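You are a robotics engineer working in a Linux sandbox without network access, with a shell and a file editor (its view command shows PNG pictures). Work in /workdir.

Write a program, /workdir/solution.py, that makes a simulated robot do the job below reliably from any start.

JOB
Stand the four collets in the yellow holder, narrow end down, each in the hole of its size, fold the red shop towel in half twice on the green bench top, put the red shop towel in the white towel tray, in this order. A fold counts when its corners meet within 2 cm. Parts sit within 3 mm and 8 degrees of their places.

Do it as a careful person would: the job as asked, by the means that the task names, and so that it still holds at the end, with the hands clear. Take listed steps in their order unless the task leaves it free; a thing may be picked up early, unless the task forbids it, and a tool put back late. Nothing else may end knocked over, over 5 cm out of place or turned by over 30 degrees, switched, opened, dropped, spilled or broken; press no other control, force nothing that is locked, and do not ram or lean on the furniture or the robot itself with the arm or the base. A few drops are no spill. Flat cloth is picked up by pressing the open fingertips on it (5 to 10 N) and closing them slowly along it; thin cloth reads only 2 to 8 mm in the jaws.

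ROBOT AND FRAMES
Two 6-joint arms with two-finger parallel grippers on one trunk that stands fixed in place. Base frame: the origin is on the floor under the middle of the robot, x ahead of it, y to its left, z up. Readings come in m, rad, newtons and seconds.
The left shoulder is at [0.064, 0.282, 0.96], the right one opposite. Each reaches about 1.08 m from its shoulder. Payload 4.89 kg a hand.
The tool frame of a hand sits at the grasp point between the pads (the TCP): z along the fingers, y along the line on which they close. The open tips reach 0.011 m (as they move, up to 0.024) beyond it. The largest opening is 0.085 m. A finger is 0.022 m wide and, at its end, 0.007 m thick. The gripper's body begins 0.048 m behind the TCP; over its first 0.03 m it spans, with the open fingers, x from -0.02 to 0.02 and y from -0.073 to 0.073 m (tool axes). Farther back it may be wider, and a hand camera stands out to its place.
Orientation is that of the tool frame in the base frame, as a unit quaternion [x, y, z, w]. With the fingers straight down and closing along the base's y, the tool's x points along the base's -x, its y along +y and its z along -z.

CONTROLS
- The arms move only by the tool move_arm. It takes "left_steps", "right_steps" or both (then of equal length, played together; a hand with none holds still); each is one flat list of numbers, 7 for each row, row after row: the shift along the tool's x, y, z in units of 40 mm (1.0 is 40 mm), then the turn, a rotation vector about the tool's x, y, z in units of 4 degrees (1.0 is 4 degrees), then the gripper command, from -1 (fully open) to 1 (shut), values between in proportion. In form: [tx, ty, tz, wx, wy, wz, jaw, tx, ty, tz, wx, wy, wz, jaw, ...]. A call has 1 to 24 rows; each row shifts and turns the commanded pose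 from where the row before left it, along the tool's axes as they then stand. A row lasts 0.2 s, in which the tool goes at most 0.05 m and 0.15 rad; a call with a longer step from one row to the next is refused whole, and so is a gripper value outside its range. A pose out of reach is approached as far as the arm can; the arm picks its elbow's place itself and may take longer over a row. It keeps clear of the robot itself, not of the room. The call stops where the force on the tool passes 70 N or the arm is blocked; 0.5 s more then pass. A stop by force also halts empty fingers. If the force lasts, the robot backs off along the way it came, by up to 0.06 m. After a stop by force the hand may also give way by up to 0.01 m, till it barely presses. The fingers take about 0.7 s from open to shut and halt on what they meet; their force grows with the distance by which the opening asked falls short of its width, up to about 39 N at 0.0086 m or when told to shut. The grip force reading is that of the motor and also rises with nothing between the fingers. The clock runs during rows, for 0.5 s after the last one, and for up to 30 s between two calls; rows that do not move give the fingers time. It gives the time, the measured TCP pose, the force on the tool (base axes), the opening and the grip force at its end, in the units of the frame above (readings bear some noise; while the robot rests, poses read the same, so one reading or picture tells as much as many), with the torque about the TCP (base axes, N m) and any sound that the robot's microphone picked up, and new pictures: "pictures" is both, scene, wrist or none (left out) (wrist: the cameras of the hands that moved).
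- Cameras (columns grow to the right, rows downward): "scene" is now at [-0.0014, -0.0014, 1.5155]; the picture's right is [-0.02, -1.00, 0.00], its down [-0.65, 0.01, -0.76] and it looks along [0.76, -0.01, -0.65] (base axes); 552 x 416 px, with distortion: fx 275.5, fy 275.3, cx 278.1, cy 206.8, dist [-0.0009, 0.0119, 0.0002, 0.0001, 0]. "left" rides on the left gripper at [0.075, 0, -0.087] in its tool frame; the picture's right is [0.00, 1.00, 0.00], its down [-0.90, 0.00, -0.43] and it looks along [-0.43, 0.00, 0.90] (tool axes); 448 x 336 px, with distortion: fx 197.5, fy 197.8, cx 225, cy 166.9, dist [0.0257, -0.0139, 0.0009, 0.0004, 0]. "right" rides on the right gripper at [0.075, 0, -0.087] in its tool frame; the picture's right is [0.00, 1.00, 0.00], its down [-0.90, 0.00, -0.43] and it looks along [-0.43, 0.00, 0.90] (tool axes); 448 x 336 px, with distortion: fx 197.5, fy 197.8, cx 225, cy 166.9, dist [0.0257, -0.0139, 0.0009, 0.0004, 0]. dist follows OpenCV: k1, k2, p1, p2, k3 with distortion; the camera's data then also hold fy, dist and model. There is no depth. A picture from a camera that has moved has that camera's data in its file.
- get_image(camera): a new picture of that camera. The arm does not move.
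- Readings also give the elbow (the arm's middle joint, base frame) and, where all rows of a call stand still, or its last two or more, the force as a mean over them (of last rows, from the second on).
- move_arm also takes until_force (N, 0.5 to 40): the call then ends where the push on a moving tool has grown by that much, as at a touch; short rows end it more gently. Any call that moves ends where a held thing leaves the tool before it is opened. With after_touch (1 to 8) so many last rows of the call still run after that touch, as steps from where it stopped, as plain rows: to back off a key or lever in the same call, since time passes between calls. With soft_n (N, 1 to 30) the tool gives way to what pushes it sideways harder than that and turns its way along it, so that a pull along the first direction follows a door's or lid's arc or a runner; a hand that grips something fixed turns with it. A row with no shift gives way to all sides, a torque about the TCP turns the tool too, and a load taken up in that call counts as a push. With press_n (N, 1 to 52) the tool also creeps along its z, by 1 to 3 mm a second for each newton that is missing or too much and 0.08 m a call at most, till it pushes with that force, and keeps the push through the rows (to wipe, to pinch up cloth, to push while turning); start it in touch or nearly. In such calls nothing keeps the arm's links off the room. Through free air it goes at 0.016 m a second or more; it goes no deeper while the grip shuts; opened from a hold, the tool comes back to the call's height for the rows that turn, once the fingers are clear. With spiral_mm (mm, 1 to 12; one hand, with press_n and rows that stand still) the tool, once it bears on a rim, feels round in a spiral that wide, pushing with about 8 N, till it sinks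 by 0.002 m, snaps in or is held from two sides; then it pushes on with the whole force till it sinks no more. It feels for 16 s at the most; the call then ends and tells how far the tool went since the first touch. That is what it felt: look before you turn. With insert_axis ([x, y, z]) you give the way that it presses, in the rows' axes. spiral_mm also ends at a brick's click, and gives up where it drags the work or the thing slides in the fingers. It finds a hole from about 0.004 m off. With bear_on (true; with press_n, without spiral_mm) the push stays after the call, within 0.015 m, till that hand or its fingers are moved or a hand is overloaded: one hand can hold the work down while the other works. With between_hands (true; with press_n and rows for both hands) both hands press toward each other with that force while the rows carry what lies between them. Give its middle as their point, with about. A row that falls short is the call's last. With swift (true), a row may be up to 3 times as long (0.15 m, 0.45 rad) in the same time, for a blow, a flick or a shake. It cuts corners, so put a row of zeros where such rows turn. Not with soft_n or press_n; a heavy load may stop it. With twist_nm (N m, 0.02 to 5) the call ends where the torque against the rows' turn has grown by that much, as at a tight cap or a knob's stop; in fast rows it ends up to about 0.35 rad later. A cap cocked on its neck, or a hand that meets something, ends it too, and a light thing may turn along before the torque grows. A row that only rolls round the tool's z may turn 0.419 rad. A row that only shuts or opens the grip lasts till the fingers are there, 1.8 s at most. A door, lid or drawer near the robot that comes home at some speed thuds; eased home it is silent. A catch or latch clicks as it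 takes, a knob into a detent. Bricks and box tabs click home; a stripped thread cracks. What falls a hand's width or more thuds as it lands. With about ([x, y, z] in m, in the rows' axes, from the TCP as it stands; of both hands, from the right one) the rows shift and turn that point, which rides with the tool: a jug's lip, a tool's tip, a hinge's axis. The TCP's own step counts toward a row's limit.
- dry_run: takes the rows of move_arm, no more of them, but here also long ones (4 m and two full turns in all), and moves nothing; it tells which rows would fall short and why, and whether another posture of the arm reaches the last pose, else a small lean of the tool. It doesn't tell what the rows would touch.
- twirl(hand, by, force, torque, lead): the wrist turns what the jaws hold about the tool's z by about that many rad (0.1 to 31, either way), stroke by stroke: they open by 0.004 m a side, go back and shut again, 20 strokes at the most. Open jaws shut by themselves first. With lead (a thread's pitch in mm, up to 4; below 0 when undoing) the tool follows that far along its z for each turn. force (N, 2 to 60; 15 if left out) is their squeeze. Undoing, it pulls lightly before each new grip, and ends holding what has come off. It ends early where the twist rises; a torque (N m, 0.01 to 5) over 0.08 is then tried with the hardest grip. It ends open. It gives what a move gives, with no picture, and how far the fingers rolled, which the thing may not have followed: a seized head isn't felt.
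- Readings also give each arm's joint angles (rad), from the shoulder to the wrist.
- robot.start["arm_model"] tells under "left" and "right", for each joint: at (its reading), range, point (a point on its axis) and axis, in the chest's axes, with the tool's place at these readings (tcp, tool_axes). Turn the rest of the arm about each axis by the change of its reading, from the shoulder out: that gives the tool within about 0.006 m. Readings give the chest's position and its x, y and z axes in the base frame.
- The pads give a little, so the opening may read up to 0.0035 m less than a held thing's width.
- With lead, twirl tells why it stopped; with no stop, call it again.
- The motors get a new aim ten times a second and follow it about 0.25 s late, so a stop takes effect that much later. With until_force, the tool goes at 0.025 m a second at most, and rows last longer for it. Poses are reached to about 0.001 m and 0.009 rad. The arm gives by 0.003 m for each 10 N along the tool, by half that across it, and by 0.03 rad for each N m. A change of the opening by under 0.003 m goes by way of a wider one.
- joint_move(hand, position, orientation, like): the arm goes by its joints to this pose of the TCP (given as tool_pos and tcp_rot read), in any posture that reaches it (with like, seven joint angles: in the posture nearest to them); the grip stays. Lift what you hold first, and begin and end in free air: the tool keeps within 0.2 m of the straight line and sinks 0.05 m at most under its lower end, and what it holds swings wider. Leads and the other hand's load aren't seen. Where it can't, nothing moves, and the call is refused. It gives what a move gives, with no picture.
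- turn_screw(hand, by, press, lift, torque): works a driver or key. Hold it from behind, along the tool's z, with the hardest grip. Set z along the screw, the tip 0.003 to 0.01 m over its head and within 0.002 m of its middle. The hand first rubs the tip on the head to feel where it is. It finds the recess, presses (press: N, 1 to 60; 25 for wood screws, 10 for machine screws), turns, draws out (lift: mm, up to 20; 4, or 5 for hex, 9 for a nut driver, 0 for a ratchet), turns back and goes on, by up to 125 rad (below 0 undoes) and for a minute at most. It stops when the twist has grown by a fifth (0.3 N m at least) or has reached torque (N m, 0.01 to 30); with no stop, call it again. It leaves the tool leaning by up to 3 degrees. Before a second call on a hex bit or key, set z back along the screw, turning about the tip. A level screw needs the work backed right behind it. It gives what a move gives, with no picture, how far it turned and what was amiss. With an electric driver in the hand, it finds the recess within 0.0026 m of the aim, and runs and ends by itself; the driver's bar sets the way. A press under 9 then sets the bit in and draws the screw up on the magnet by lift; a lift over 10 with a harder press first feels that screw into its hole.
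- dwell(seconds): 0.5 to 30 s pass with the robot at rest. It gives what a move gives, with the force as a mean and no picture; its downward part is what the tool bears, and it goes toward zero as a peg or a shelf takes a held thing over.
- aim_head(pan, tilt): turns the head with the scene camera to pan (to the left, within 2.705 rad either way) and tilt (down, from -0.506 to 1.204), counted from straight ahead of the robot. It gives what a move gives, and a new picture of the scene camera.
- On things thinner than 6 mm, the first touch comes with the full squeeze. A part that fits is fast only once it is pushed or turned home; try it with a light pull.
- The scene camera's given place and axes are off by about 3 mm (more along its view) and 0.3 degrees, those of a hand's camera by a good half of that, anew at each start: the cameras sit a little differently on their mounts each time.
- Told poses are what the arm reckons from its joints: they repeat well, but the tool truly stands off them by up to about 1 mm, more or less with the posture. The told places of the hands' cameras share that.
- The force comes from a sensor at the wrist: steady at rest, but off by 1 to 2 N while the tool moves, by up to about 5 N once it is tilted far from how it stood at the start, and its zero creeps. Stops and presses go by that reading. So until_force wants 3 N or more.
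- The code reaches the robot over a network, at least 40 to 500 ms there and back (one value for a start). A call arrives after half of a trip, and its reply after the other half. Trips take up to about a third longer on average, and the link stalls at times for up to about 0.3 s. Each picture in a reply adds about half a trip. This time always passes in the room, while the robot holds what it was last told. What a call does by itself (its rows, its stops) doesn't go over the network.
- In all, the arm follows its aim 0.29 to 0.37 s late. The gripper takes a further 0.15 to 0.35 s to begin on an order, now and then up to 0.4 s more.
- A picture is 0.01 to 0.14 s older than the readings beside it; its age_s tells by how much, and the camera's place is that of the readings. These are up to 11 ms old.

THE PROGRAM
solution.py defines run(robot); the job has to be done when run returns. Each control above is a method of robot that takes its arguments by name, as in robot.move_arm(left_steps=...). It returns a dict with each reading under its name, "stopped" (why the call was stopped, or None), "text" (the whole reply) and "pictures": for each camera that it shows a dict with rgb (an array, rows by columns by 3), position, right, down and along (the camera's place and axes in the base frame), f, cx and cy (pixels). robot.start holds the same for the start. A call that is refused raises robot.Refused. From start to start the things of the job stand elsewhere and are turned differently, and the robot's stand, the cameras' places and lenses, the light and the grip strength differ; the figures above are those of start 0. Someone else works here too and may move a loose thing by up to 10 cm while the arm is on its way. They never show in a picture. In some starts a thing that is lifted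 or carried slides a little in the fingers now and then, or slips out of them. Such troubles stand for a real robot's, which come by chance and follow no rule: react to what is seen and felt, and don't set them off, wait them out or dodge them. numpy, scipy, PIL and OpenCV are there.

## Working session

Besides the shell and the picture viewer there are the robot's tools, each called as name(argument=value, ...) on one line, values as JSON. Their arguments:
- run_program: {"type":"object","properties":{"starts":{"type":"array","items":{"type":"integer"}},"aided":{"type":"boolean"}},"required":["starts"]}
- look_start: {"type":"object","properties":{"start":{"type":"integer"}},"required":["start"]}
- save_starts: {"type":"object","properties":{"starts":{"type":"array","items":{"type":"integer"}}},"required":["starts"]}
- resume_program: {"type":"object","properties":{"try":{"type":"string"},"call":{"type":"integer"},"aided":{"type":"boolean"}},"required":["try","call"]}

Start 0 reads:
time: 0.0
left_tool_pos: [0.5507, 0.301, 1.0416]
left_tcp_rot: [0.0, 1.0, 0.0, 0.001]
left_wrist_force: [0.0, 0.0, 0.0]
left_ft_torque: [0.0, 0.0, 0.0]
left_grip_width: 0.0853
left_grip_force: 0.0
left_joint angles: [-0.031, 0.019, 0.0, 1.813, 1.834, 1.571, -0.031]
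left_elbow: [0.0679, 0.413, 1.3851]
right_tool_pos: [0.5596, -0.2501, 1.0251]
right_tcp_rot: [0.0, 1.0, 0.0, 0.0]
right_wrist_force: [0.0, 0.0, 0.0]
right_ft_torque: [0.0, 0.0, 0.0]
right_grip_width: 0.0853
right_grip_force: 0.1
right_joint angles: [0.072, 0.086, 0.0, 1.787, 1.871, 1.571, 0.07]
right_elbow: [0.0959, -0.4101, 1.3828]
chest position: [-0.0, 0.0002, 0.96]
chest axes: [[1.0, 0.0, 0.0], [0.0, 1.0, 0.0], [0.0, 0.0, 1.0]]
head pan, tilt: [-0.016, 0.707]
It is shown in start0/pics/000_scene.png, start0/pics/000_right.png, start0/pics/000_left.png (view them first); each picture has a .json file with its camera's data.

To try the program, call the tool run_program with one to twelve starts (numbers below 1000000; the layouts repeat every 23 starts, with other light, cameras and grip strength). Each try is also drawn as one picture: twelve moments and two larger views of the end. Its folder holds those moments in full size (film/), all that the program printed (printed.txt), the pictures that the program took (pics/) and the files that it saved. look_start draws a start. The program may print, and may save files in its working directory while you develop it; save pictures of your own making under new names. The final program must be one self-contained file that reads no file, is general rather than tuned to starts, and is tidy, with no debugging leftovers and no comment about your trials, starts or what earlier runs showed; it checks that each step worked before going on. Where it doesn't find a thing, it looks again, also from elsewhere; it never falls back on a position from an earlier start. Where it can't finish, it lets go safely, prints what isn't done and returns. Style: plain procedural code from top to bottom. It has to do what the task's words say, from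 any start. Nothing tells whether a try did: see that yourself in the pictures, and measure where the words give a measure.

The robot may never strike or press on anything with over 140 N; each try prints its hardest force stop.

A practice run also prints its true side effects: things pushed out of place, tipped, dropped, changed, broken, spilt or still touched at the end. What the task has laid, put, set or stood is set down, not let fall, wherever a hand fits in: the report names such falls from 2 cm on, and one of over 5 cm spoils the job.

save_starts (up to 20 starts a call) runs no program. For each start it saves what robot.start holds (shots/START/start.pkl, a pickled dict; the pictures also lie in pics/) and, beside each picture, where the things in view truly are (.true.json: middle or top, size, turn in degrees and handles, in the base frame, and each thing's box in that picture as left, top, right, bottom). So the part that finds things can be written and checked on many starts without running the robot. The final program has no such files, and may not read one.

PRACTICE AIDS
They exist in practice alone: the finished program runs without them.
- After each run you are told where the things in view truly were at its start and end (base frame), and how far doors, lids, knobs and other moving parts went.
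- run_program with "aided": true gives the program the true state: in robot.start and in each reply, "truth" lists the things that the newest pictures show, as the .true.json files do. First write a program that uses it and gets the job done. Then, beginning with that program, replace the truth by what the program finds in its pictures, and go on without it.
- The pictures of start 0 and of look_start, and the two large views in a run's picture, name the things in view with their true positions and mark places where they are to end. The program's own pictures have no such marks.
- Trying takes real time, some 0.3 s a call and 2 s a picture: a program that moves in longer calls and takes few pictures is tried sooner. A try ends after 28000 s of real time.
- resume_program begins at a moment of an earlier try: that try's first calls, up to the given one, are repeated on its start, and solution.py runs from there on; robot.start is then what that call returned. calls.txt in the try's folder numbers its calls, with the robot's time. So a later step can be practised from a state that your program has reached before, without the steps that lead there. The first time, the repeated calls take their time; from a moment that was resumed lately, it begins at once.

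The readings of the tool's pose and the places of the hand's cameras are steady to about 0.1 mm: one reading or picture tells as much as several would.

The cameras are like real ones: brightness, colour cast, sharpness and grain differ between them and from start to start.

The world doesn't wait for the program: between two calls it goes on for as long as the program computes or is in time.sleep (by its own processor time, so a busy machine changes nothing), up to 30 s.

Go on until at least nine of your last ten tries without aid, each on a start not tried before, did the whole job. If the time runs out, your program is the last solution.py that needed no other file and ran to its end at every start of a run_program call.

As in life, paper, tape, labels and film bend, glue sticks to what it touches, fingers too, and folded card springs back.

```bash
cd /workdir; ls -laR . | head -50; cat start0/pics/*.json; nproc; free -g; python3 -c "import cv2, numpy, scipy; print(cv2.__version__, numpy.__version__, scipy.__version__)"
```

```text
.:
total 16
drwxr-xr-x  4 agent agent 4096 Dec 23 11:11 .
drwxr-xr-x 22 root  root  4096 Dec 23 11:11 ..
drwxr-xr-x  2 agent agent 4096 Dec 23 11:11 pics
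drwxr-xr-x  3 agent agent 4096 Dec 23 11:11 start0

./pics:
total 8
drwxr-xr-x 2 agent agent 4096 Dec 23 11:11 .
drwxr-xr-x 4 agent agent 4096 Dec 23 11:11 ..

./start0:
total 12
drwxr-xr-x 3 agent agent 4096 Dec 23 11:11 .
drwxr-xr-x 4 agent agent 4096 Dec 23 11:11 ..
drwxr-xr-x 2 agent agent 4096 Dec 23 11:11 pics

./start0/pics:
total 704
drwxr-xr-x 2 agent agent   4096 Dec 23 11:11 .
drwxr-xr-x 3 agent agent   4096 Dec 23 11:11 ..
-rw-r--r-- 1 agent agent    268 Jan  1  1970 000_left.json
-rw-r--r-- 1 agent agent 176209 Jan  1  1970 000_left.png
-rw-r--r-- 1 agent agent    274 Jan  1  1970 000_right.json
-rw-r--r-- 1 agent agent 193766 Jan  1  1970 000_right.png
-rw-r--r-- 1 agent agent    279 Jan  1  1970 000_scene.json
-rw-r--r-- 1 agent agent 320667 Jan  1  1970 000_scene.png
{"position": [0.476, 0.3016, 1.1285], "right": [0.0023, 1.0, 0.0011], "down": [0.9023, -0.0025, 0.431], "along": [0.431, -0.0, -0.9023], "f": 197.5, "cx": 225.0, "cy": 166.9, "fy": 197.8, "dist": [0.0257, -0.0139, 0.0009, 0.0004, 0], "model": "radial", "age_s": 0.035}{"position": [0.4845, -0.2493, 1.1122], "right": [0.0013, 1.0, 0.0011], "down": [0.9027, -0.0016, 0.4303], "along": [0.4303, 0.0004, -0.9027], "f": 197.5, "cx": 225.0, "cy": 166.9, "fy": 197.8, "dist": [0.0257, -0.0139, 0.0009, 0.0004, 0], "model": "radial", "age_s": 0.026}{"position": [-0.0014, -0.0014, 1.5155], "right": [-0.0163, -0.9999, 0.0], "down": [-0.6496, 0.0106, -0.7602], "along": [0.7601, -0.0124, -0.6497], "f": 275.5, "cx": 278.1, "cy": 206.8, "fy": 275.3, "dist": [-0.0009, 0.0119, 0.0002, 0.0001, 0], "model": "radial", "age_s": 0.054}2
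               total        used        free      shared  buff/cache   available
Mem:               3           0           3           0           0           3
Swap:              0           0           0
4.12.0 2.3.5 1.16.1
```

View /workdir/start0/pics/000_scene.png

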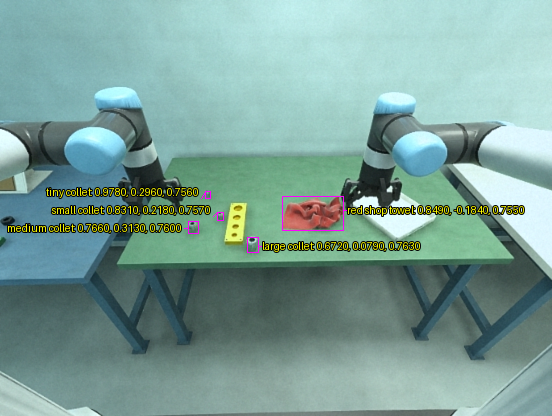

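View /workdir/start0/pics/000_right.png

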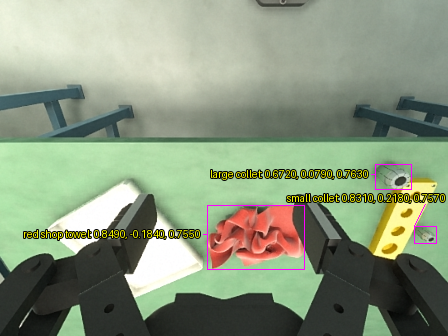

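View /workdir/start0/pics/000_left.png

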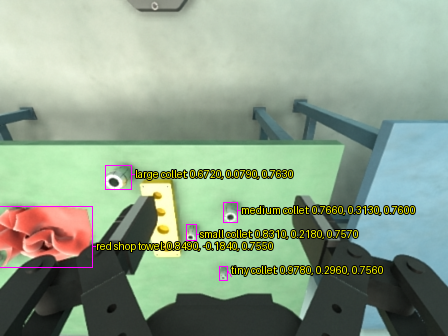

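save_starts(starts=[0,1,2,3,4,5,6,7,8,9,10,11,12,13,14,15,16,17,18,19])

```text
shots/0: start.pkl, pics/000_scene.true.json, pics/000_right.true.json, pics/000_left.true.json
shots/1: start.pkl, pics/000_scene.true.json, pics/000_right.true.json, pics/000_left.true.json
shots/2: start.pkl, pics/000_scene.true.json, pics/000_right.true.json, pics/000_left.true.json
shots/3: start.pkl, pics/000_scene.true.json, pics/000_right.true.json, pics/000_left.true.json
shots/4: start.pkl, pics/000_scene.true.json, pics/000_right.true.json, pics/000_left.true.json
shots/5: start.pkl, pics/000_scene.true.json, pics/000_right.true.json, pics/000_left.true.json
shots/6: start.pkl, pics/000_scene.true.json, pics/000_right.true.json, pics/000_left.true.json
shots/7: start.pkl, pics/000_scene.true.json, pics/000_right.true.json, pics/000_left.true.json
shots/8: start.pkl, pics/000_scene.true.json, pics/000_right.true.json, pics/000_left.true.json
shots/9: start.pkl, pics/000_scene.true.json, pics/000_right.true.json, pics/000_left.true.json
shots/10: start.pkl, pics/000_scene.true.json, pics/000_right.true.json, pics/000_left.true.json
shots/11: start.pkl, pics/000_scene.true.json, pics/000_right.true.json, pics/000_left.true.json
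shots/12: start.pkl, pics/000_scene.true.json, pics/000_right.true.json, pics/000_left.true.json
shots/13: start.pkl, pics/000_scene.true.json, pics/000_right.true.json, pics/000_left.true.json
shots/14: start.pkl, pics/000_scene.true.json, pics/000_right.true.json, pics/000_left.true.json
shots/15: start.pkl, pics/000_scene.true.json, pics/000_right.true.json, pics/000_left.true.json
shots/16: start.pkl, pics/000_scene.true.json, pics/000_right.true.json, pics/000_left.true.json
shots/17: start.pkl, pics/000_scene.true.json, pics/000_right.true.json, pics/000_left.true.json
shots/18: start.pkl, pics/000_scene.true.json, pics/000_right.true.json, pics/000_left.true.json
shots/19: start.pkl, pics/000_scene.true.json, pics/000_right.true.json, pics/000_left.true.json
```

look_start(start=1)

```text
time: 0.0
left_tool_pos: [0.6069, 0.4313, 1.03]
left_tcp_rot: [0.0, 1.0, 0.0, 0.0]
left_wrist_force: [0.0, 0.0, 0.0]
left_ft_torque: [0.0, 0.0, 0.0]
left_grip_width: 0.0851
left_grip_force: 0.1
left_joint angles: [-0.269, 0.127, 0.0, 1.728, 1.854, 1.571, -0.267]
left_elbow: [0.1139, 0.4271, 1.3821]
right_tool_pos: [0.5417, -0.146, 1.0598]
right_tcp_rot: [0.001, 1.0, 0.001, 0.0]
right_wrist_force: [0.0, 0.0, 0.0]
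right_ft_torque: [0.0, 0.0, 0.0]
right_grip_width: 0.0851
right_grip_force: 0.0
right_joint angles: [0.272, 0.126, 0.0, 1.649, 1.775, 1.569, 0.274]
right_elbow: [0.1099, -0.399, 1.3818]
chest position: [-0.0001, 0.0001, 0.96]
chest axes: [[1.0, 0.0, 0.0], [0.0, 1.0, 0.0], [0.0, 0.0, 1.0]]
head pan, tilt: [-0.094, 0.55]
pictures: runs/002_start1/pics/000_scene.png, runs/002_start1/pics/000_right.png, runs/002_start1/pics/000_left.png
```

save_starts(starts=[20,21,22,23,24,25,26,27,28,29,30,31,32,33,34,35,36,37,38,39])

```text
shots/20: start.pkl, pics/000_scene.true.json, pics/000_right.true.json, pics/000_left.true.json
shots/21: start.pkl, pics/000_scene.true.json, pics/000_right.true.json, pics/000_left.true.json
shots/22: start.pkl, pics/000_scene.true.json, pics/000_right.true.json, pics/000_left.true.json
shots/23: start.pkl, pics/000_scene.true.json, pics/000_right.true.json, pics/000_left.true.json
shots/24: start.pkl, pics/000_scene.true.json, pics/000_right.true.json, pics/000_left.true.json
shots/25: start.pkl, pics/000_scene.true.json, pics/000_right.true.json, pics/000_left.true.json
shots/26: start.pkl, pics/000_scene.true.json, pics/000_right.true.json, pics/000_left.true.json
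shots/27: start.pkl, pics/000_scene.true.json, pics/000_right.true.json, pics/000_left.true.json
shots/28: start.pkl, pics/000_scene.true.json, pics/000_right.true.json, pics/000_left.true.json
shots/29: start.pkl, pics/000_scene.true.json, pics/000_right.true.json, pics/000_left.true.json
shots/30: start.pkl, pics/000_scene.true.json, pics/000_right.true.json, pics/000_left.true.json
shots/31: start.pkl, pics/000_scene.true.json, pics/000_right.true.json, pics/000_left.true.json
shots/32: start.pkl, pics/000_scene.true.json, pics/000_right.true.json, pics/000_left.true.json
shots/33: start.pkl, pics/000_scene.true.json, pics/000_right.true.json, pics/000_left.true.json
shots/34: start.pkl, pics/000_scene.true.json, pics/000_right.true.json, pics/000_left.true.json
shots/35: start.pkl, pics/000_scene.true.json, pics/000_right.true.json, pics/000_left.true.json
shots/36: start.pkl, pics/000_scene.true.json, pics/000_right.true.json, pics/000_left.true.json
shots/37: start.pkl, pics/000_scene.true.json, pics/000_right.true.json, pics/000_left.true.json
shots/38: start.pkl, pics/000_scene.true.json, pics/000_right.true.json, pics/000_left.true.json
shots/39: start.pkl, pics/000_scene.true.json, pics/000_right.true.json, pics/000_left.true.json
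```

```bash
cd /workdir; ls shots/0 shots/0/pics; cat shots/0/pics/000_scene.true.json; echo; python3 -c "
import pickle
d=pickle.load(open('shots/0/start.pkl','rb'))
for k,v in d.items():
    if k=='pictures':
        for c,p in v.items(): print(c,{kk:(vv if kk!='rgb' else vv.shape) for kk,vv in p.items()})
    else: print(k,':',v)
"
```

```text
shots/0:
pics
start.pkl

shots/0/pics:
000_left.json
000_left.png
000_left.true.json
000_right.json
000_right.png
000_right.true.json
000_scene.json
000_scene.png
000_scene.true.json
{"time_s": 0.0, "things": [{"name": "large collet", "centre": [0.672, 0.079, 0.763], "size": [0.041, 0.041, 0.046], "yaw": 126.0, "tilt": 0, "foot_top_z": [0.74, 0.786], "box": [247, 237, 258, 252]}, {"name": "medium collet", "centre": [0.766, 0.313, 0.76], "size": [0.033, 0.033, 0.04], "yaw": 34.0, "tilt": 0, "foot_top_z": [0.74, 0.78], "box": [188, 221, 198, 233]}, {"name": "small collet", "centre": [0.831, 0.218, 0.757], "size": [0.026, 0.026, 0.034], "yaw": -157.0, "tilt": 0, "foot_top_z": [0.74, 0.774], "box": [217, 212, 223, 220]}, {"name": "tiny collet", "centre": [0.978, 0.296, 0.756], "size": [0.021, 0.021, 0.032], "yaw": 134.0, "tilt": 0, "foot_top_z": [0.74, 0.771], "box": [205, 191, 210, 198]}, {"name": "red shop towel", "centre": [0.849, -0.184, 0.755], "corners": [[0.79, -0.248, 0.758], [0.932, -0.284, 0.773], [0.907, -0.073, 0.76], [0.773, -0.032, 0.741]], "top_z": 0.79, "own_corners": [[0.825, -0.226, 0.741], [0.932, -0.284, 0.773], [0.964, -0.197, 0.741], [0.773, -0.032, 0.741]], "lies_open": 0.32, "box": [282, 196, 343, 230]}, {"name": "green bench top", "top": [0.97, -0.15, 0.74], "size": [1.38, 0.7], "yaw": -90.0}]}
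stopped : None
text : time: 0.0
left_tool_pos: [0.5507, 0.301, 1.0416]
left_tcp_rot: [0.0, 1.0, 0.0, 0.001]
left_wrist_force: [0.0, 0.0, 0.0]
left_ft_torque: [0.0, 0.0, 0.0]
left_grip_width: 0.0853
left_grip_force: 0.0
left_joint angles: [-0.031, 0.019, 0.0, 1.813, 1.834, 1.571, -0.031]
left_elbow: [0.0679, 0.413, 1.3851]
right_tool_pos: [0.5596, -0.2501, 1.0251]
right_tcp_rot: [0.0, 1.0, 0.0, 0.0]
right_wrist_force: [0.0, 0.0, 0.0]
right_ft_torque: [0.0, 0.0, 0.0]
right_grip_width: 0.0853
right_grip_force: 0.1
right_joint angles: [0.072, 0.086, 0.0, 1.787, 1.871, 1.571, 0.07]
right_elbow: [0.0959, -0.4101, 1.3828]
chest position: [-0.0, 0.0002, 0.96]
chest axes: [[1.0, 0.0, 0.0], [0.0, 1.0, 0.0], [0.0, 0.0, 1.0]]
head pan, tilt: [-0.016, 0.707]
time : 0.0
left_tool_pos : [0.5507, 0.301, 1.0416]
left_tcp_rot : [0.0, 1.0, 0.0, 0.001]
left_wrist_force : [0.0, 0.0, 0.0]
left_ft_torque : [0.0, 0.0, 0.0]
left_grip_width : 0.0853
left_grip_force : 0.0
left_joint angles : [-0.031, 0.019, 0.0, 1.813, 1.834, 1.571, -0.031]
left_elbow : [0.0679, 0.413, 1.3851]
right_tool_pos : [0.5596, -0.2501, 1.0251]
right_tcp_rot : [0.0, 1.0, 0.0, 0.0]
right_wrist_force : [0.0, 0.0, 0.0]
right_ft_torque : [0.0, 0.0, 0.0]
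right_grip_width : 0.0853
right_grip_force : 0.1
right_joint angles : [0.072, 0.086, 0.0, 1.787, 1.871, 1.571, 0.07]
right_elbow : [0.0959, -0.4101, 1.3828]
chest position : [-0.0, 0.0002, 0.96]
chest axes : [[1.0, 0.0, 0.0], [0.0, 1.0, 0.0], [0.0, 0.0, 1.0]]
head pan, tilt : [-0.016, 0.707]
scene {'position': array([-1.4000e-03, -1.4000e-03,  1.5155e+00]), 'right': array([-0.0163, -0.9999,  0.    ]), 'down': array([-0.6496,  0.0106, -0.7602]), 'along': array([ 0.7601, -0.0124, -0.6497]), 'f': 275.5, 'cx': 278.1, 'cy': 206.8, 'fy': 275.3, 'dist': array([-0.0009,  0.0119,  0.0002,  0.0001,  0.    ]), 'model': 'radial', 'age_s': 0.054, 'rgb': (416, 552, 3)}
right {'position': array([ 0.4845, -0.2493,  1.1122]), 'right': array([0.0013, 1.    , 0.0011]), 'down': array([ 0.9027, -0.0016,  0.4303]), 'along': array([ 4.303e-01,  4.000e-04, -9.027e-01]), 'f': 197.5, 'cx': 225.0, 'cy': 166.9, 'fy': 197.8, 'dist': array([ 0.0257, -0.0139,  0.0009,  0.0004,  0.    ]), 'model': 'radial', 'age_s': 0.026, 'rgb': (336, 448, 3)}
left {'position': array([0.476 , 0.3016, 1.1285]), 'right': array([0.0023, 1.    , 0.0011]), 'down': array([ 0.9023, -0.0025,  0.431 ]), 'along': array([ 0.431 , -0.    , -0.9023]), 'f': 197.5, 'cx': 225.0, 'cy': 166.9, 'fy': 197.8, 'dist': array([ 0.0257, -0.0139,  0.0009,  0.0004,  0.    ]), 'model': 'radial', 'age_s': 0.035, 'rgb': (336, 448, 3)}
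arm_model : {'left': {'at': [-0.03089, 0.0185, 0.0, 1.81392, 1.83364, 1.5708, -0.03124], 'range': [[-2.96706, 2.96706], [-1.65806, 1.95477], [0.0, 0.0], [0.03491, 2.86234], [-1.15192, 4.76475], [-2.96706, 2.96706], [-3.05433, 3.05433]], 'point': [[0.06, 0.42, 0.0], [0.0643, 0.2821, 0.0], [0.0643, 0.2821, 0.0], [0.0681, 0.4132, 0.4249], [0.4466, 0.425, 0.3235], [0.4505, 0.298, 0.3235], [0.5506, 0.3011, 0.2236]], 'axis': [[0.0, 0.0, -1.0], [-0.031, 0.9995, 0.0], [0.0, 0.0, 0.0], [-0.031, 0.9995, 0.0], [0.031, -0.9995, 0.0], [0.9995, 0.031, 0.001], [-0.001, 0.0, 1.0]], 'slides': [False, False, False, False, False, False, False], 'tcp': [0.5507, 0.3011, 0.0815], 'tool_axes': [[-1.0, 0.0002, -0.001], [0.0002, 1.0, 0.0], [0.001, 0.0, -1.0]]}, 'right': {'at': [0.07121, 0.08535, 0.0, 1.78652, 1.87169, 1.57132, 0.07051], 'range': [[-2.96706, 2.96706], [-1.65806, 1.95477], [0.0, 0.0], [0.03491, 2.86234], [-1.15192, 4.76475], [-2.96706, 2.96706], [-3.05433, 3.05433]], 'point': [[0.06, -0.42, 0.0], [0.0502, -0.2824, 0.0], [0.0502, -0.2824, 0.0], [0.0956, -0.4104, 0.4235], [0.469, -0.3838, 0.3072], [0.46, -0.2571, 0.3072], [0.5597, -0.25, 0.2072]], 'axis': [[0.0, 0.0, 1.0], [-0.0712, 0.9975, 0.0], [0.0, 0.0, 0.0], [-0.0712, 0.9975, 0.0], [0.0712, -0.9975, 0.0], [-0.9975, -0.0712, 0.0002], [-0.0002, -0.0005, -1.0]], 'slides': [False, False, False, False, False, False, False], 'tcp': [0.5597, -0.2501, 0.0651], 'tool_axes': [[-1.0, -0.0008, 0.0002], [-0.0008, 1.0, -0.0005], [-0.0002, -0.0005, -1.0]]}}
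```

View /workdir/runs/002_start1/pics/000_scene.png

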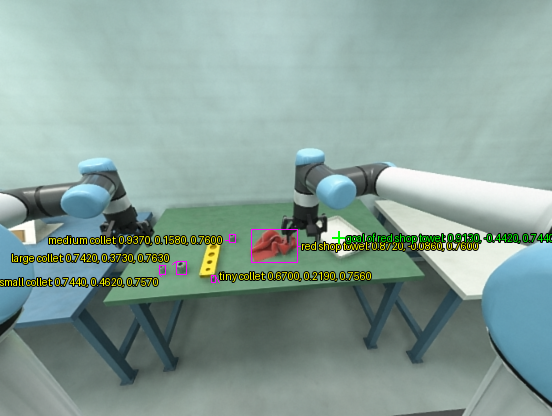

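```bash
cd /workdir; python3 -c "
import json
for s in range(40):
    seen={}
    for c in ['scene','left','right']:
        d=json.load(open(f'shots/{s}/pics/000_{c}.true.json'))
        for t in d['things']: seen[t['name']]=t
        ex=[k for k in d if k not in('things','time_s')]
        if ex and c=='scene' and s<4: print({k:d[k] for k in ex})
    if s<26:
      print('--',s)
      o=''
      for n,t in seen.items():
        if 'collet' in n and 'goal' not in n: o+=f\"{n[0]}{t['centre']} t{t['tilt']} \"
        else: print('  ',{k:v for k,v in t.items() if k not in('box','corners')})
      print('  ',o)
"
```

```text
-- 0
   {'name': 'red shop towel', 'centre': [0.849, -0.184, 0.755], 'top_z': 0.79, 'own_corners': [[0.825, -0.226, 0.741], [0.932, -0.284, 0.773], [0.964, -0.197, 0.741], [0.773, -0.032, 0.741]], 'lies_open': 0.32}
   {'name': 'green bench top', 'top': [0.97, -0.15, 0.74], 'size': [1.38, 0.7], 'yaw': -90.0}
   l[0.672, 0.079, 0.763] t0 m[0.766, 0.313, 0.76] t0 s[0.831, 0.218, 0.757] t0 t[0.978, 0.296, 0.756] t0 
-- 1
   {'name': 'red shop towel', 'centre': [0.872, -0.086, 0.76], 'top_z': 0.811, 'own_corners': [[0.856, -0.143, 0.741], [0.96, -0.179, 0.777], [0.938, -0.047, 0.741], [0.765, 0.034, 0.741]], 'lies_open': 0.29}
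   {'name': 'green bench top', 'top': [0.97, -0.05, 0.74], 'size': [1.38, 0.7], 'yaw': -90.0}
   {'name': 'white towel tray', 'top': [0.913, -0.442, 0.744], 'size': [0.224, 0.278], 'yaw': -68.0}
   l[0.742, 0.373, 0.763] t0 m[0.937, 0.158, 0.76] t0 s[0.744, 0.462, 0.757] t0 t[0.67, 0.219, 0.756] t0 
-- 2
   {'name': 'red shop towel', 'centre': [0.838, -0.085, 0.759], 'top_z': 0.812, 'own_corners': [[0.827, -0.133, 0.741], [0.937, -0.163, 0.776], [0.943, -0.059, 0.741], [0.713, 0.004, 0.741]], 'lies_open': 0.29}
   {'name': 'green bench top', 'top': [0.97, -0.1, 0.74], 'size': [1.38, 0.7], 'yaw': -90.0}
   {'name': 'white towel tray', 'top': [0.914, -0.459, 0.744], 'size': [0.224, 0.278], 'yaw': -72.0}
   l[0.735, 0.329, 0.763] t0 m[0.792, 0.28, 0.76] t0 s[0.981, 0.243, 0.757] t0 t[0.68, 0.241, 0.756] t0 
-- 3
   {'name': 'red shop towel', 'centre': [0.887, 0.006, 0.758], 'top_z': 0.806, 'own_corners': [[0.89, -0.04, 0.741], [1.006, -0.044, 0.776], [1.001, 0.052, 0.741], [0.746, 0.094, 0.741]], 'lies_open': 0.3}
   {'name': 'green bench top', 'top': [0.97, 0.0, 0.74], 'size': [1.38, 0.7], 'yaw': -90.0}
   {'name': 'white towel tray', 'top': [0.853, -0.293, 0.744], 'size': [0.224, 0.278], 'yaw': -106.0}
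   l[0.64, 0.268, 0.763] t0 m[0.68, 0.47, 0.76] t0 s[0.866, 0.35, 0.757] t0 t[0.781, 0.49, 0.756] t0 
-- 4
   {'name': 'red shop towel', 'centre': [0.886, 0.016, 0.758], 'top_z': 0.814, 'own_corners': [[0.871, -0.033, 0.741], [1.0, -0.047, 0.776], [0.964, 0.003, 0.741], [0.779, 0.109, 0.741]], 'lies_open': 0.29}
   {'name': 'green bench top', 'top': [0.97, -0.05, 0.74], 'size': [1.38, 0.7], 'yaw': -90.0}
   {'name': 'white towel tray', 'top': [0.869, -0.45, 0.744], 'size': [0.224, 0.278], 'yaw': -85.0}
   l[0.953, 0.338, 0.763] t0 m[0.664, 0.223, 0.76] t0 s[0.686, 0.345, 0.757] t0 t[0.783, 0.457, 0.756] t0 
-- 5
   {'name': 'red shop towel', 'centre': [0.947, 0.004, 0.76], 'top_z': 0.809, 'own_corners': [[0.93, -0.048, 0.741], [1.032, -0.095, 0.777], [0.982, -0.041, 0.769], [0.861, 0.135, 0.741]], 'lies_open': 0.25}
   {'name': 'green bench top', 'top': [0.97, -0.05, 0.74], 'size': [1.38, 0.7], 'yaw': -90.0}
   {'name': 'white towel tray', 'centre': [0.783, -0.327, 0.755], 'size': [0.235, 0.29, 0.03], 'yaw': -92.0, 'tilt': 0, 'foot_top_z': [0.74, 0.77]}
   l[0.929, 0.417, 0.763] t0 m[0.966, 0.35, 0.76] t0 s[0.701, 0.311, 0.757] t0 t[0.849, 0.327, 0.756] t0 
-- 6
   {'name': 'red shop towel', 'centre': [0.865, 0.14, 0.757], 'top_z': 0.798, 'own_corners': [[0.844, 0.086, 0.741], [0.946, 0.037, 0.776], [0.953, 0.147, 0.741], [0.765, 0.281, 0.741]], 'lies_open': 0.3}
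   {'name': 'green bench top', 'top': [0.97, 0.05, 0.74], 'size': [1.38, 0.7], 'yaw': -90.0}
   {'name': 'white towel tray', 'centre': [0.812, -0.343, 0.755], 'size': [0.235, 0.29, 0.03], 'yaw': -85.0, 'tilt': 0, 'foot_top_z': [0.74, 0.77]}
   l[0.862, 0.478, 0.763] t0 m[1.032, 0.371, 0.76] t0 s[0.884, 0.402, 0.757] t0 t[0.652, 0.474, 0.756] t0 
-- 7
   {'name': 'red shop towel', 'centre': [0.866, -0.076, 0.758], 'top_z': 0.81, 'own_corners': [[0.829, -0.118, 0.741], [0.923, -0.192, 0.776], [0.961, -0.076, 0.741], [0.785, 0.058, 0.741]], 'lies_open': 0.29}
   {'name': 'green bench top', 'top': [0.97, -0.05, 0.74], 'size': [1.38, 0.7], 'yaw': -90.0}
   {'name': 'white towel tray', 'top': [0.909, -0.429, 0.744], 'size': [0.224, 0.278], 'yaw': -109.0}
   l[0.839, 0.341, 0.763] t0 m[0.758, 0.455, 0.76] t0 s[0.936, 0.439, 0.757] t0 t[0.648, 0.172, 0.756] t0 
-- 8
   {'name': 'red shop towel', 'centre': [0.945, -0.097, 0.758], 'top_z': 0.807, 'own_corners': [[0.952, -0.149, 0.741], [1.063, -0.152, 0.776], [0.997, -0.083, 0.741], [0.791, -0.042, 0.741]], 'lies_open': 0.27}
   {'name': 'white towel tray', 'top': [0.787, -0.479, 0.744], 'size': [0.224, 0.278], 'yaw': -90.0}
   l[0.677, 0.367, 0.763] t0 m[0.729, 0.215, 0.76] t0 s[0.808, 0.223, 0.757] t0 t[0.957, 0.249, 0.756] t0 
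-- 9
   {'name': 'red shop towel', 'centre': [0.878, 0.044, 0.757], 'top_z': 0.792, 'own_corners': [[0.86, -0.007, 0.741], [0.94, -0.068, 0.753], [0.976, 0.08, 0.741], [0.827, 0.178, 0.741]], 'lies_open': 0.33}
   {'name': 'green bench top', 'top': [0.97, 0.05, 0.74], 'size': [1.38, 0.7], 'yaw': -90.0}
   {'name': 'white towel tray', 'top': [0.851, -0.362, 0.744], 'size': [0.224, 0.278], 'yaw': -84.0}
   l[0.827, 0.424, 0.763] t0 m[0.733, 0.582, 0.76] t0 s[0.661, 0.385, 0.757] t0 t[0.981, 0.372, 0.756] t0 
-- 10
   {'name': 'red shop towel', 'centre': [0.831, -0.068, 0.759], 'top_z': 0.816, 'own_corners': [[0.799, -0.115, 0.741], [0.881, -0.175, 0.762], [0.924, -0.108, 0.741], [0.775, 0.039, 0.741]], 'lies_open': 0.28}
   {'name': 'green bench top', 'top': [0.97, -0.1, 0.74], 'size': [1.38, 0.7], 'yaw': -90.0}
   {'name': 'white towel tray', 'top': [0.814, -0.477, 0.744], 'size': [0.224, 0.278], 'yaw': -99.0}
   l[0.852, 0.279, 0.763] t0 m[0.66, 0.256, 0.76] t0 s[0.785, 0.278, 0.757] t0 t[0.96, 0.277, 0.756] t0 
-- 11
   {'name': 'red shop towel', 'centre': [0.848, -0.044, 0.757], 'top_z': 0.796, 'own_corners': [[0.829, -0.102, 0.741], [0.929, -0.153, 0.776], [0.929, -0.051, 0.741], [0.777, 0.004, 0.744]], 'lies_open': 0.29}
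   {'name': 'green bench top', 'top': [0.97, -0.05, 0.74], 'size': [1.38, 0.7], 'yaw': -90.0}
   {'name': 'white towel tray', 'top': [0.918, -0.455, 0.744], 'size': [0.224, 0.278], 'yaw': -66.0}
   l[0.909, 0.33, 0.763] t0 m[0.836, 0.376, 0.76] t0 s[0.801, 0.317, 0.757] t0 t[0.668, 0.4, 0.756] t0 
-- 12
   {'name': 'red shop towel', 'centre': [0.869, 0.034, 0.758], 'top_z': 0.794, 'own_corners': [[0.85, -0.016, 0.741], [0.944, -0.085, 0.775], [0.957, 0.022, 0.741], [0.748, 0.162, 0.741]], 'lies_open': 0.27}
   {'name': 'green bench top', 'top': [0.97, -0.05, 0.74], 'size': [1.38, 0.7], 'yaw': -90.0}
   {'name': 'white towel tray', 'top': [0.938, -0.407, 0.744], 'size': [0.224, 0.278], 'yaw': -108.0}
   l[0.751, 0.486, 0.763] t0 m[0.882, 0.31, 0.76] t0 s[0.829, 0.375, 0.757] t0 
-- 13
   {'name': 'red shop towel', 'centre': [0.952, -0.097, 0.758], 'top_z': 0.81, 'own_corners': [[0.932, -0.147, 0.741], [1.036, -0.187, 0.776], [1.064, -0.088, 0.741], [0.845, 0.009, 0.741]], 'lies_open': 0.31}
   {'name': 'green bench top', 'top': [0.97, -0.1, 0.74], 'size': [1.38, 0.7], 'yaw': -90.0}
   {'name': 'white towel tray', 'top': [0.819, -0.473, 0.744], 'size': [0.224, 0.278], 'yaw': -117.0}
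   l[0.932, 0.243, 0.763] t0 m[0.801, 0.274, 0.76] t0 s[0.796, 0.355, 0.757] t0 t[0.711, 0.323, 0.756] t0 
-- 14
   {'name': 'red shop towel', 'centre': [0.888, -0.071, 0.759], 'top_z': 0.806, 'own_corners': [[0.896, -0.115, 0.741], [1.009, -0.1, 0.777], [0.927, -0.092, 0.772], [0.777, 0.02, 0.741]], 'lies_open': 0.23}
   {'name': 'green bench top', 'top': [0.97, -0.1, 0.74], 'size': [1.38, 0.7], 'yaw': -90.0}
   {'name': 'white towel tray', 'centre': [0.881, -0.411, 0.755], 'size': [0.235, 0.29, 0.03], 'yaw': -80.0, 'tilt': 0, 'foot_top_z': [0.74, 0.77]}
   l[0.679, 0.345, 0.763] t0 m[0.937, 0.264, 0.76] t0 s[0.834, 0.304, 0.757] t0 t[0.715, 0.287, 0.756] t0 
-- 15
   {'name': 'red shop towel', 'centre': [0.906, 0.046, 0.759], 'top_z': 0.805, 'own_corners': [[0.88, 0.0, 0.741], [0.973, -0.063, 0.776], [0.894, -0.008, 0.783], [0.828, 0.183, 0.741]], 'lies_open': 0.24}
   {'name': 'green bench top', 'top': [0.97, 0.0, 0.74], 'size': [1.38, 0.7], 'yaw': -90.0}
   {'name': 'white towel tray', 'top': [0.817, -0.246, 0.744], 'size': [0.224, 0.278], 'yaw': -100.0}
   l[0.915, 0.491, 0.763] t0 m[0.908, 0.383, 0.76] t0 s[0.717, 0.488, 0.757] t0 t[0.848, 0.375, 0.756] t0 
-- 16
   {'name': 'red shop towel', 'centre': [0.901, -0.074, 0.758], 'top_z': 0.804, 'own_corners': [[0.9, -0.118, 0.741], [1.02, -0.142, 0.775], [0.942, -0.122, 0.782], [0.754, 0.026, 0.741]], 'lies_open': 0.26}
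   {'name': 'green bench top', 'top': [0.97, -0.1, 0.74], 'size': [1.38, 0.7], 'yaw': -90.0}
   {'name': 'white towel tray', 'top': [0.89, -0.356, 0.744], 'size': [0.224, 0.278], 'yaw': -87.0}
   l[0.874, 0.371, 0.763] t0 m[0.708, 0.319, 0.76] t0 s[0.753, 0.432, 0.757] t0 t[0.846, 0.155, 0.756] t0 
-- 17
   {'name': 'red shop towel', 'centre': [0.836, -0.11, 0.758], 'top_z': 0.812, 'own_corners': [[0.812, -0.151, 0.741], [0.906, -0.213, 0.776], [0.931, -0.112, 0.741], [0.747, 0.008, 0.741]], 'lies_open': 0.3}
   {'name': 'green bench top', 'top': [0.97, -0.15, 0.74], 'size': [1.38, 0.7], 'yaw': -90.0}
   {'name': 'white towel tray', 'top': [0.771, -0.506, 0.744], 'size': [0.224, 0.278], 'yaw': -90.0}
   l[0.753, 0.214, 0.763] t0 m[0.768, 0.426, 0.76] t0 s[0.858, 0.199, 0.757] t0 t[0.953, 0.193, 0.756] t0 
-- 18
   {'name': 'red shop towel', 'centre': [0.915, -0.02, 0.757], 'top_z': 0.805, 'own_corners': [[0.912, -0.066, 0.741], [1.027, -0.073, 0.777], [1.039, 0.062, 0.741], [0.775, 0.072, 0.741]], 'lies_open': 0.34}
   {'name': 'white towel tray', 'centre': [0.817, -0.337, 0.755], 'size': [0.235, 0.29, 0.03], 'yaw': -115.0, 'tilt': 0, 'foot_top_z': [0.74, 0.77]}
   l[0.757, 0.229, 0.763] t0 m[0.926, 0.413, 0.76] t0 s[0.778, 0.498, 0.757] t0 t[0.732, 0.347, 0.756] t0 
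-- 19
   {'name': 'red shop towel', 'centre': [0.897, -0.038, 0.757], 'top_z': 0.798, 'own_corners': [[0.889, -0.089, 0.741], [1.0, -0.121, 0.776], [0.992, -0.047, 0.741], [0.811, 0.114, 0.741]], 'lies_open': 0.29}
   {'name': 'white towel tray', 'top': [0.929, -0.308, 0.744], 'size': [0.224, 0.278], 'yaw': -95.0}
   l[0.978, 0.42, 0.763] t0 m[0.668, 0.466, 0.76] t0 s[0.754, 0.388, 0.757] t0 t[0.965, 0.369, 0.756] t0 
-- 20
   {'name': 'red shop towel', 'centre': [0.88, 0.026, 0.756], 'top_z': 0.81, 'own_corners': [[0.865, -0.017, 0.741], [0.968, -0.067, 0.776], [0.996, 0.022, 0.741], [0.806, 0.141, 0.741]], 'lies_open': 0.31}
   {'name': 'green bench top', 'top': [0.97, -0.05, 0.74], 'size': [1.38, 0.7], 'yaw': -90.0}
   {'name': 'white towel tray', 'top': [0.909, -0.337, 0.744], 'size': [0.224, 0.278], 'yaw': -113.0}
   l[0.794, 0.436, 0.763] t0 m[0.756, 0.316, 0.76] t0 s[0.894, 0.323, 0.757] t0 t[0.693, 0.493, 0.756] t0 
-- 21
   {'name': 'red shop towel', 'centre': [0.855, -0.075, 0.76], 'top_z': 0.802, 'own_corners': [[0.864, -0.117, 0.741], [0.985, -0.098, 0.774], [0.937, -0.051, 0.741], [0.7, 0.0, 0.741]], 'lies_open': 0.25}
   {'name': 'green bench top', 'top': [0.97, -0.05, 0.74], 'size': [1.38, 0.7], 'yaw': -90.0}
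   {'name': 'white towel tray', 'top': [0.918, -0.422, 0.744], 'size': [0.224, 0.278], 'yaw': -68.0}
   l[0.811, 0.421, 0.763] t0 m[0.709, 0.192, 0.76] t0 s[0.751, 0.352, 0.757] t0 t[0.842, 0.325, 0.756] t0 
-- 22
   {'name': 'red shop towel', 'centre': [0.818, -0.013, 0.757], 'top_z': 0.799, 'own_corners': [[0.808, -0.067, 0.741], [0.925, -0.065, 0.775], [0.918, 0.037, 0.741], [0.679, 0.053, 0.741]], 'lies_open': 0.31}
   {'name': 'green bench top', 'top': [0.97, -0.05, 0.74], 'size': [1.38, 0.7], 'yaw': -90.0}
   {'name': 'white towel tray', 'top': [0.912, -0.377, 0.744], 'size': [0.224, 0.278], 'yaw': -98.0}
   l[0.685, 0.308, 0.763] t0 m[0.917, 0.392, 0.76] t0 s[0.947, 0.224, 0.757] t0 t[0.797, 0.383, 0.756] t0 
-- 23
   {'name': 'red shop towel', 'centre': [0.849, -0.184, 0.755], 'top_z': 0.79, 'own_corners': [[0.825, -0.226, 0.741], [0.932, -0.284, 0.773], [0.964, -0.197, 0.741], [0.773, -0.032, 0.741]], 'lies_open': 0.32}
   {'name': 'green bench top', 'top': [0.97, -0.15, 0.74], 'size': [1.38, 0.7], 'yaw': -90.0}
   {'name': 'white towel tray', 'top': [0.87, -0.479, 0.744], 'size': [0.224, 0.278], 'yaw': -59.0}
   l[0.672, 0.079, 0.763] t0 m[0.766, 0.313, 0.76] t0 s[0.831, 0.218, 0.757] t0 t[0.978, 0.296, 0.756] t0 
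-- 24
   {'name': 'red shop towel', 'centre': [0.872, -0.086, 0.76], 'top_z': 0.811, 'own_corners': [[0.856, -0.143, 0.741], [0.96, -0.179, 0.777], [0.938, -0.047, 0.741], [0.765, 0.034, 0.741]], 'lies_open': 0.29}
   {'name': 'white towel tray', 'top': [0.913, -0.442, 0.744], 'size': [0.224, 0.278], 'yaw': -68.0}
   l[0.742, 0.373, 0.763] t0 m[0.937, 0.158, 0.76] t0 s[0.744, 0.462, 0.757] t0 t[0.67, 0.219, 0.756] t0 
-- 25
   {'name': 'red shop towel', 'centre': [0.838, -0.085, 0.759], 'top_z': 0.812, 'own_corners': [[0.827, -0.133, 0.741], [0.937, -0.163, 0.776], [0.943, -0.059, 0.741], [0.713, 0.004, 0.741]], 'lies_open': 0.29}
   {'name': 'green bench top', 'top': [0.97, -0.1, 0.74], 'size': [1.38, 0.7], 'yaw': -90.0}
   {'name': 'white towel tray', 'top': [0.914, -0.459, 0.744], 'size': [0.224, 0.278], 'yaw': -72.0}
   l[0.735, 0.329, 0.763] t0 m[0.792, 0.28, 0.76] t0 s[0.981, 0.243, 0.757] t0 t[0.68, 0.241, 0.756] t0 
```

```bash
cd /workdir; mkdir -p v; python3 -c "
import pickle,cv2,numpy as np
ims=[]
for s in range(24):
    d=pickle.load(open(f'shots/{s}/start.pkl','rb'))
    p=d['pictures']['scene']
    P=np.array([0.9,-0.0,0.74])-p['position']
    u=p['cx']+p['f']*P@p['right']/(P@p['along']); v=p['cy']+p['f']*P@p['down']/(P@p['along'])
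    im=cv2.getRectSubPix(p['rgb'],(400,160),(float(u),float(v)))[:,:,::-1].copy()
    cv2.putText(im,str(s),(2,14),0,0.5,(0,0,255),1)
    ims.append(im)
cv2.imwrite('v/a.png',np.vstack([np.hstack(ims[i:i+4]) for i in range(0,24,4)]))
"
```

```text
(no output)
```

View /workdir/v/a.png

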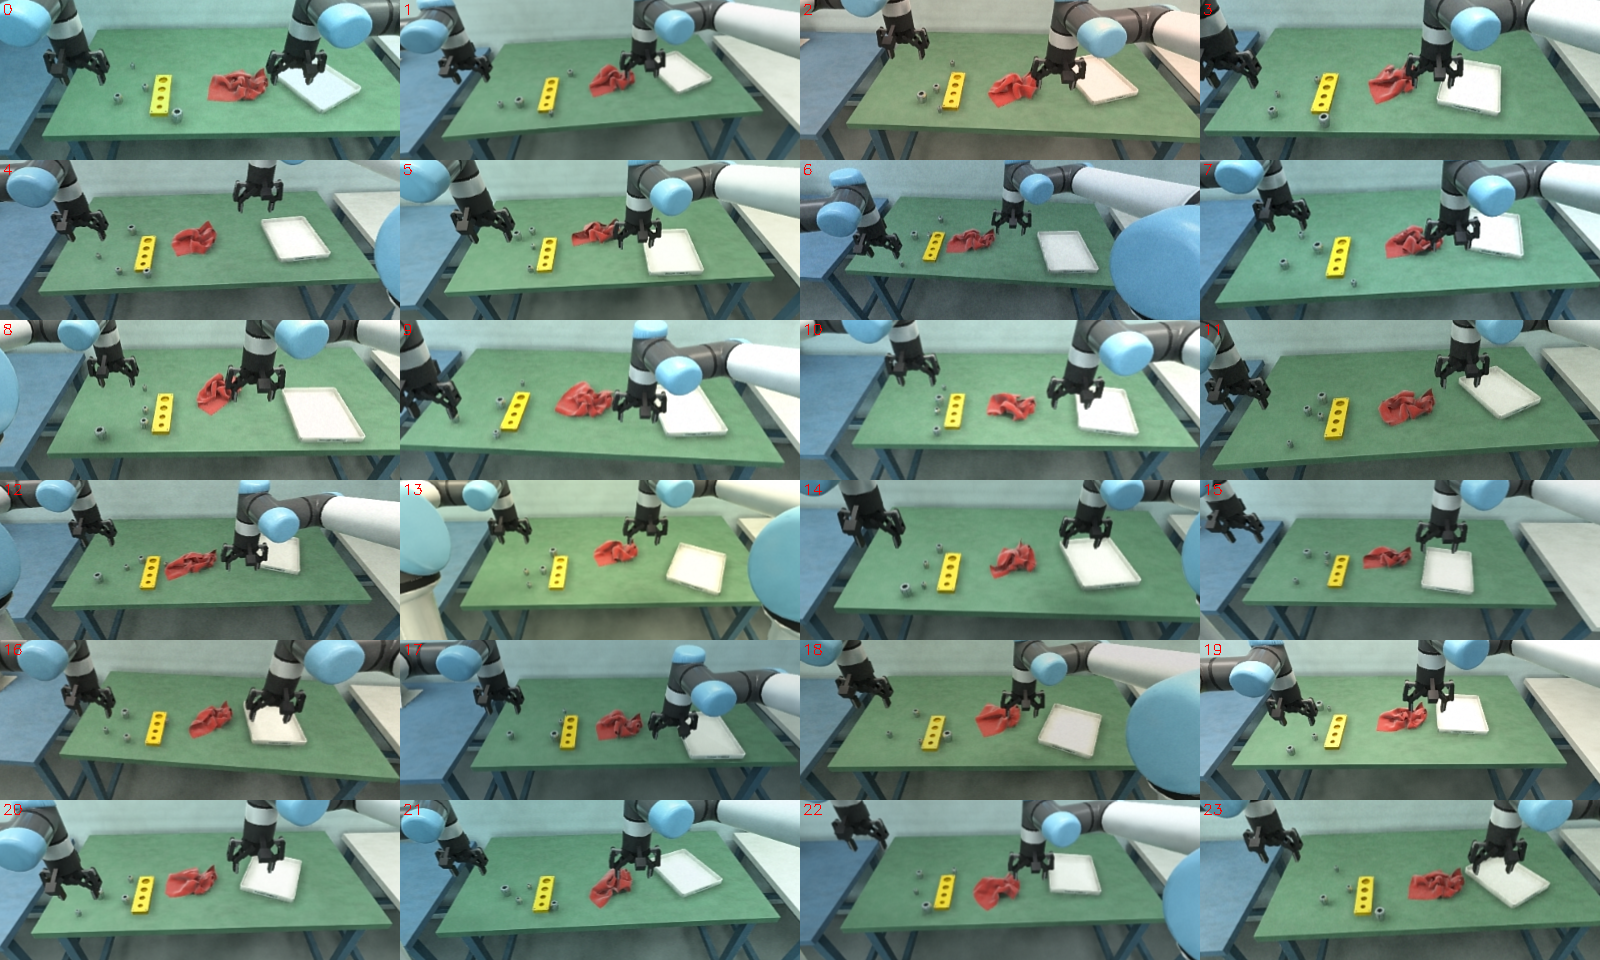

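```bash
mkdir -p /workdir/dev && cd /workdir && cat > dev/base0.py <<'EOF'
import numpy as np, cv2, pickle, json, time
from scipy.spatial.transform import Rotation as Rot, Slerp
np.set_printoptions(precision=4, suppress=True, linewidth=160)
S = {}
HANDS = ("left", "right")
DOWN = np.diag([-1.0, 1.0, -1.0])

def orient(yaw=0.0, lean=0.0, roll=0.0):
    return Rot.from_euler("ZYX", [yaw, -lean, roll]).as_matrix() @ DOWN

def begin(robot):
    S["robot"] = robot; S["last"] = robot.start
    S["jaw"] = {h: 0.085 for h in HANDS}
    S["aim"] = {h: pose(h) for h in HANDS}

def pose(h):
    r = S["last"]
    return np.array(r[h + "_tool_pos"], float), Rot.from_quat(r[h + "_tcp_rot"]).as_matrix()

def jawcmd(w):
    return float(np.clip(1 - 2 * w / 0.085, -1, 1))

def rows_for(h, path):
    p0, R0 = S["aim"][h]
    out = []
    for p, R, w in path:
        out += list(R0.T @ (p - p0) / 0.04) + list(Rot.from_matrix(R0.T @ R).as_rotvec() / np.radians(4)) + [jawcmd(w)]
        p0, R0 = p, R
    return [float(x) for x in out]

def play(paths, **kw):
    n = len(next(iter(paths.values())))
    pics = kw.pop("pictures", None)
    for i in range(0, n, 24):
        args = {h + "_steps": rows_for(h, p[i:i + 24]) for h, p in paths.items()}
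        if pics and i + 24 >= n: args["pictures"] = pics
        r = S["last"] = S["robot"].move_arm(**args, **kw)
        for h, p in paths.items():
            e = p[i:i + 24][-1]
            S["jaw"][h] = e[2]
            S["aim"][h] = pose(h) if S.get("sync", True) else (e[0], e[1])
        if r["stopped"]: break
    return r

def line(h, p, R, n, w=None, frm=None):
    p0, R0 = frm or S["aim"][h]
    R = R0 if R is None else R
    p = p0 if p is None else np.asarray(p, float)
    rv = Rot.from_matrix(R0.T @ R).as_rotvec()
    w = S["jaw"][h] if w is None else w
    return [(p0 + (p - p0) * t, R0 @ Rot.from_rotvec(rv * t).as_matrix(), w) for t in np.arange(1, n + 1) / n]

def move(goals, step=0.045, turn=0.14, nmin=1, **kw):
    n = nmin
    for h, g in goals.items():
        p0, R0 = S["aim"][h]
        if g[0] is not None: n = max(n, int(np.ceil(np.linalg.norm(np.asarray(g[0]) - p0) / step)))
        if g[1] is not None: n = max(n, int(np.ceil(Rot.from_matrix(R0.T @ g[1]).magnitude() / turn)))
    return play({h: line(h, g[0], g[1], n, g[2] if len(g) > 2 else None) for h, g in goals.items()}, **kw)

def go(h, p=None, R=None, w=None, **kw):
    return move({h: (p, R, w)}, **kw)

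def truth(r=None):
    r = r or S["last"]
    t = r.get("truth") or []
    if isinstance(t, dict): t = t.get("things", [])
    S.setdefault("T", {}).update({x["name"]: x for x in t})
    return S["T"]
EOF
cat > dev/e1.py <<'EOF'
def run(robot):
    begin(robot)
    print(robot.start.get("truth"))
    print([a for a in dir(robot) if not a.startswith('_')])
    T = truth()
    t0=time.time()
    c = np.array(T["red shop towel"]["centre"])
    r = go("right", c + [0.03, 0, 0.2], orient(0, 0), pictures="wrist")
    print(r["text"], r.keys(), c+[0.03,0,0.2])
    r = go("right", c + [0.05, 0, 0.12], orient(0, 0), pictures="wrist")
    r = go("right", [0.6,-0.5,1.05], orient(0, 0))
    for n in ["large", "medium", "small", "tiny"]:
        c = np.array(T[n + " collet"]["centre"])
        R = orient(0, 0.5)
        go("left", [c[0]-0.04,c[1],0.9], R)
        r = go("left", c - R[:, 2] * 0.06+[0.02,0,0.0], R, pictures="wrist")
        print(pose("left")[0], c - R[:, 2] * 0.06+[0.02,0,0], time.time()-t0, r["time"])
        go("left", [c[0]-0.04,c[1],0.9], R)
    r = go("left", [0.85, 0.15, 0.88], orient(0, 0), pictures="both")
    print(r["truth"])
    r = go("left", [0.6, 0.55, 1.05], orient(0, 0), 0.0, nmin=6, pictures="both")
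    print(r["text"])
    r = robot.get_image(camera="scene"); print(r.keys(), r["text"])
EOF
cat dev/base0.py dev/e1.py > solution.py
```

```text
(no output)
```

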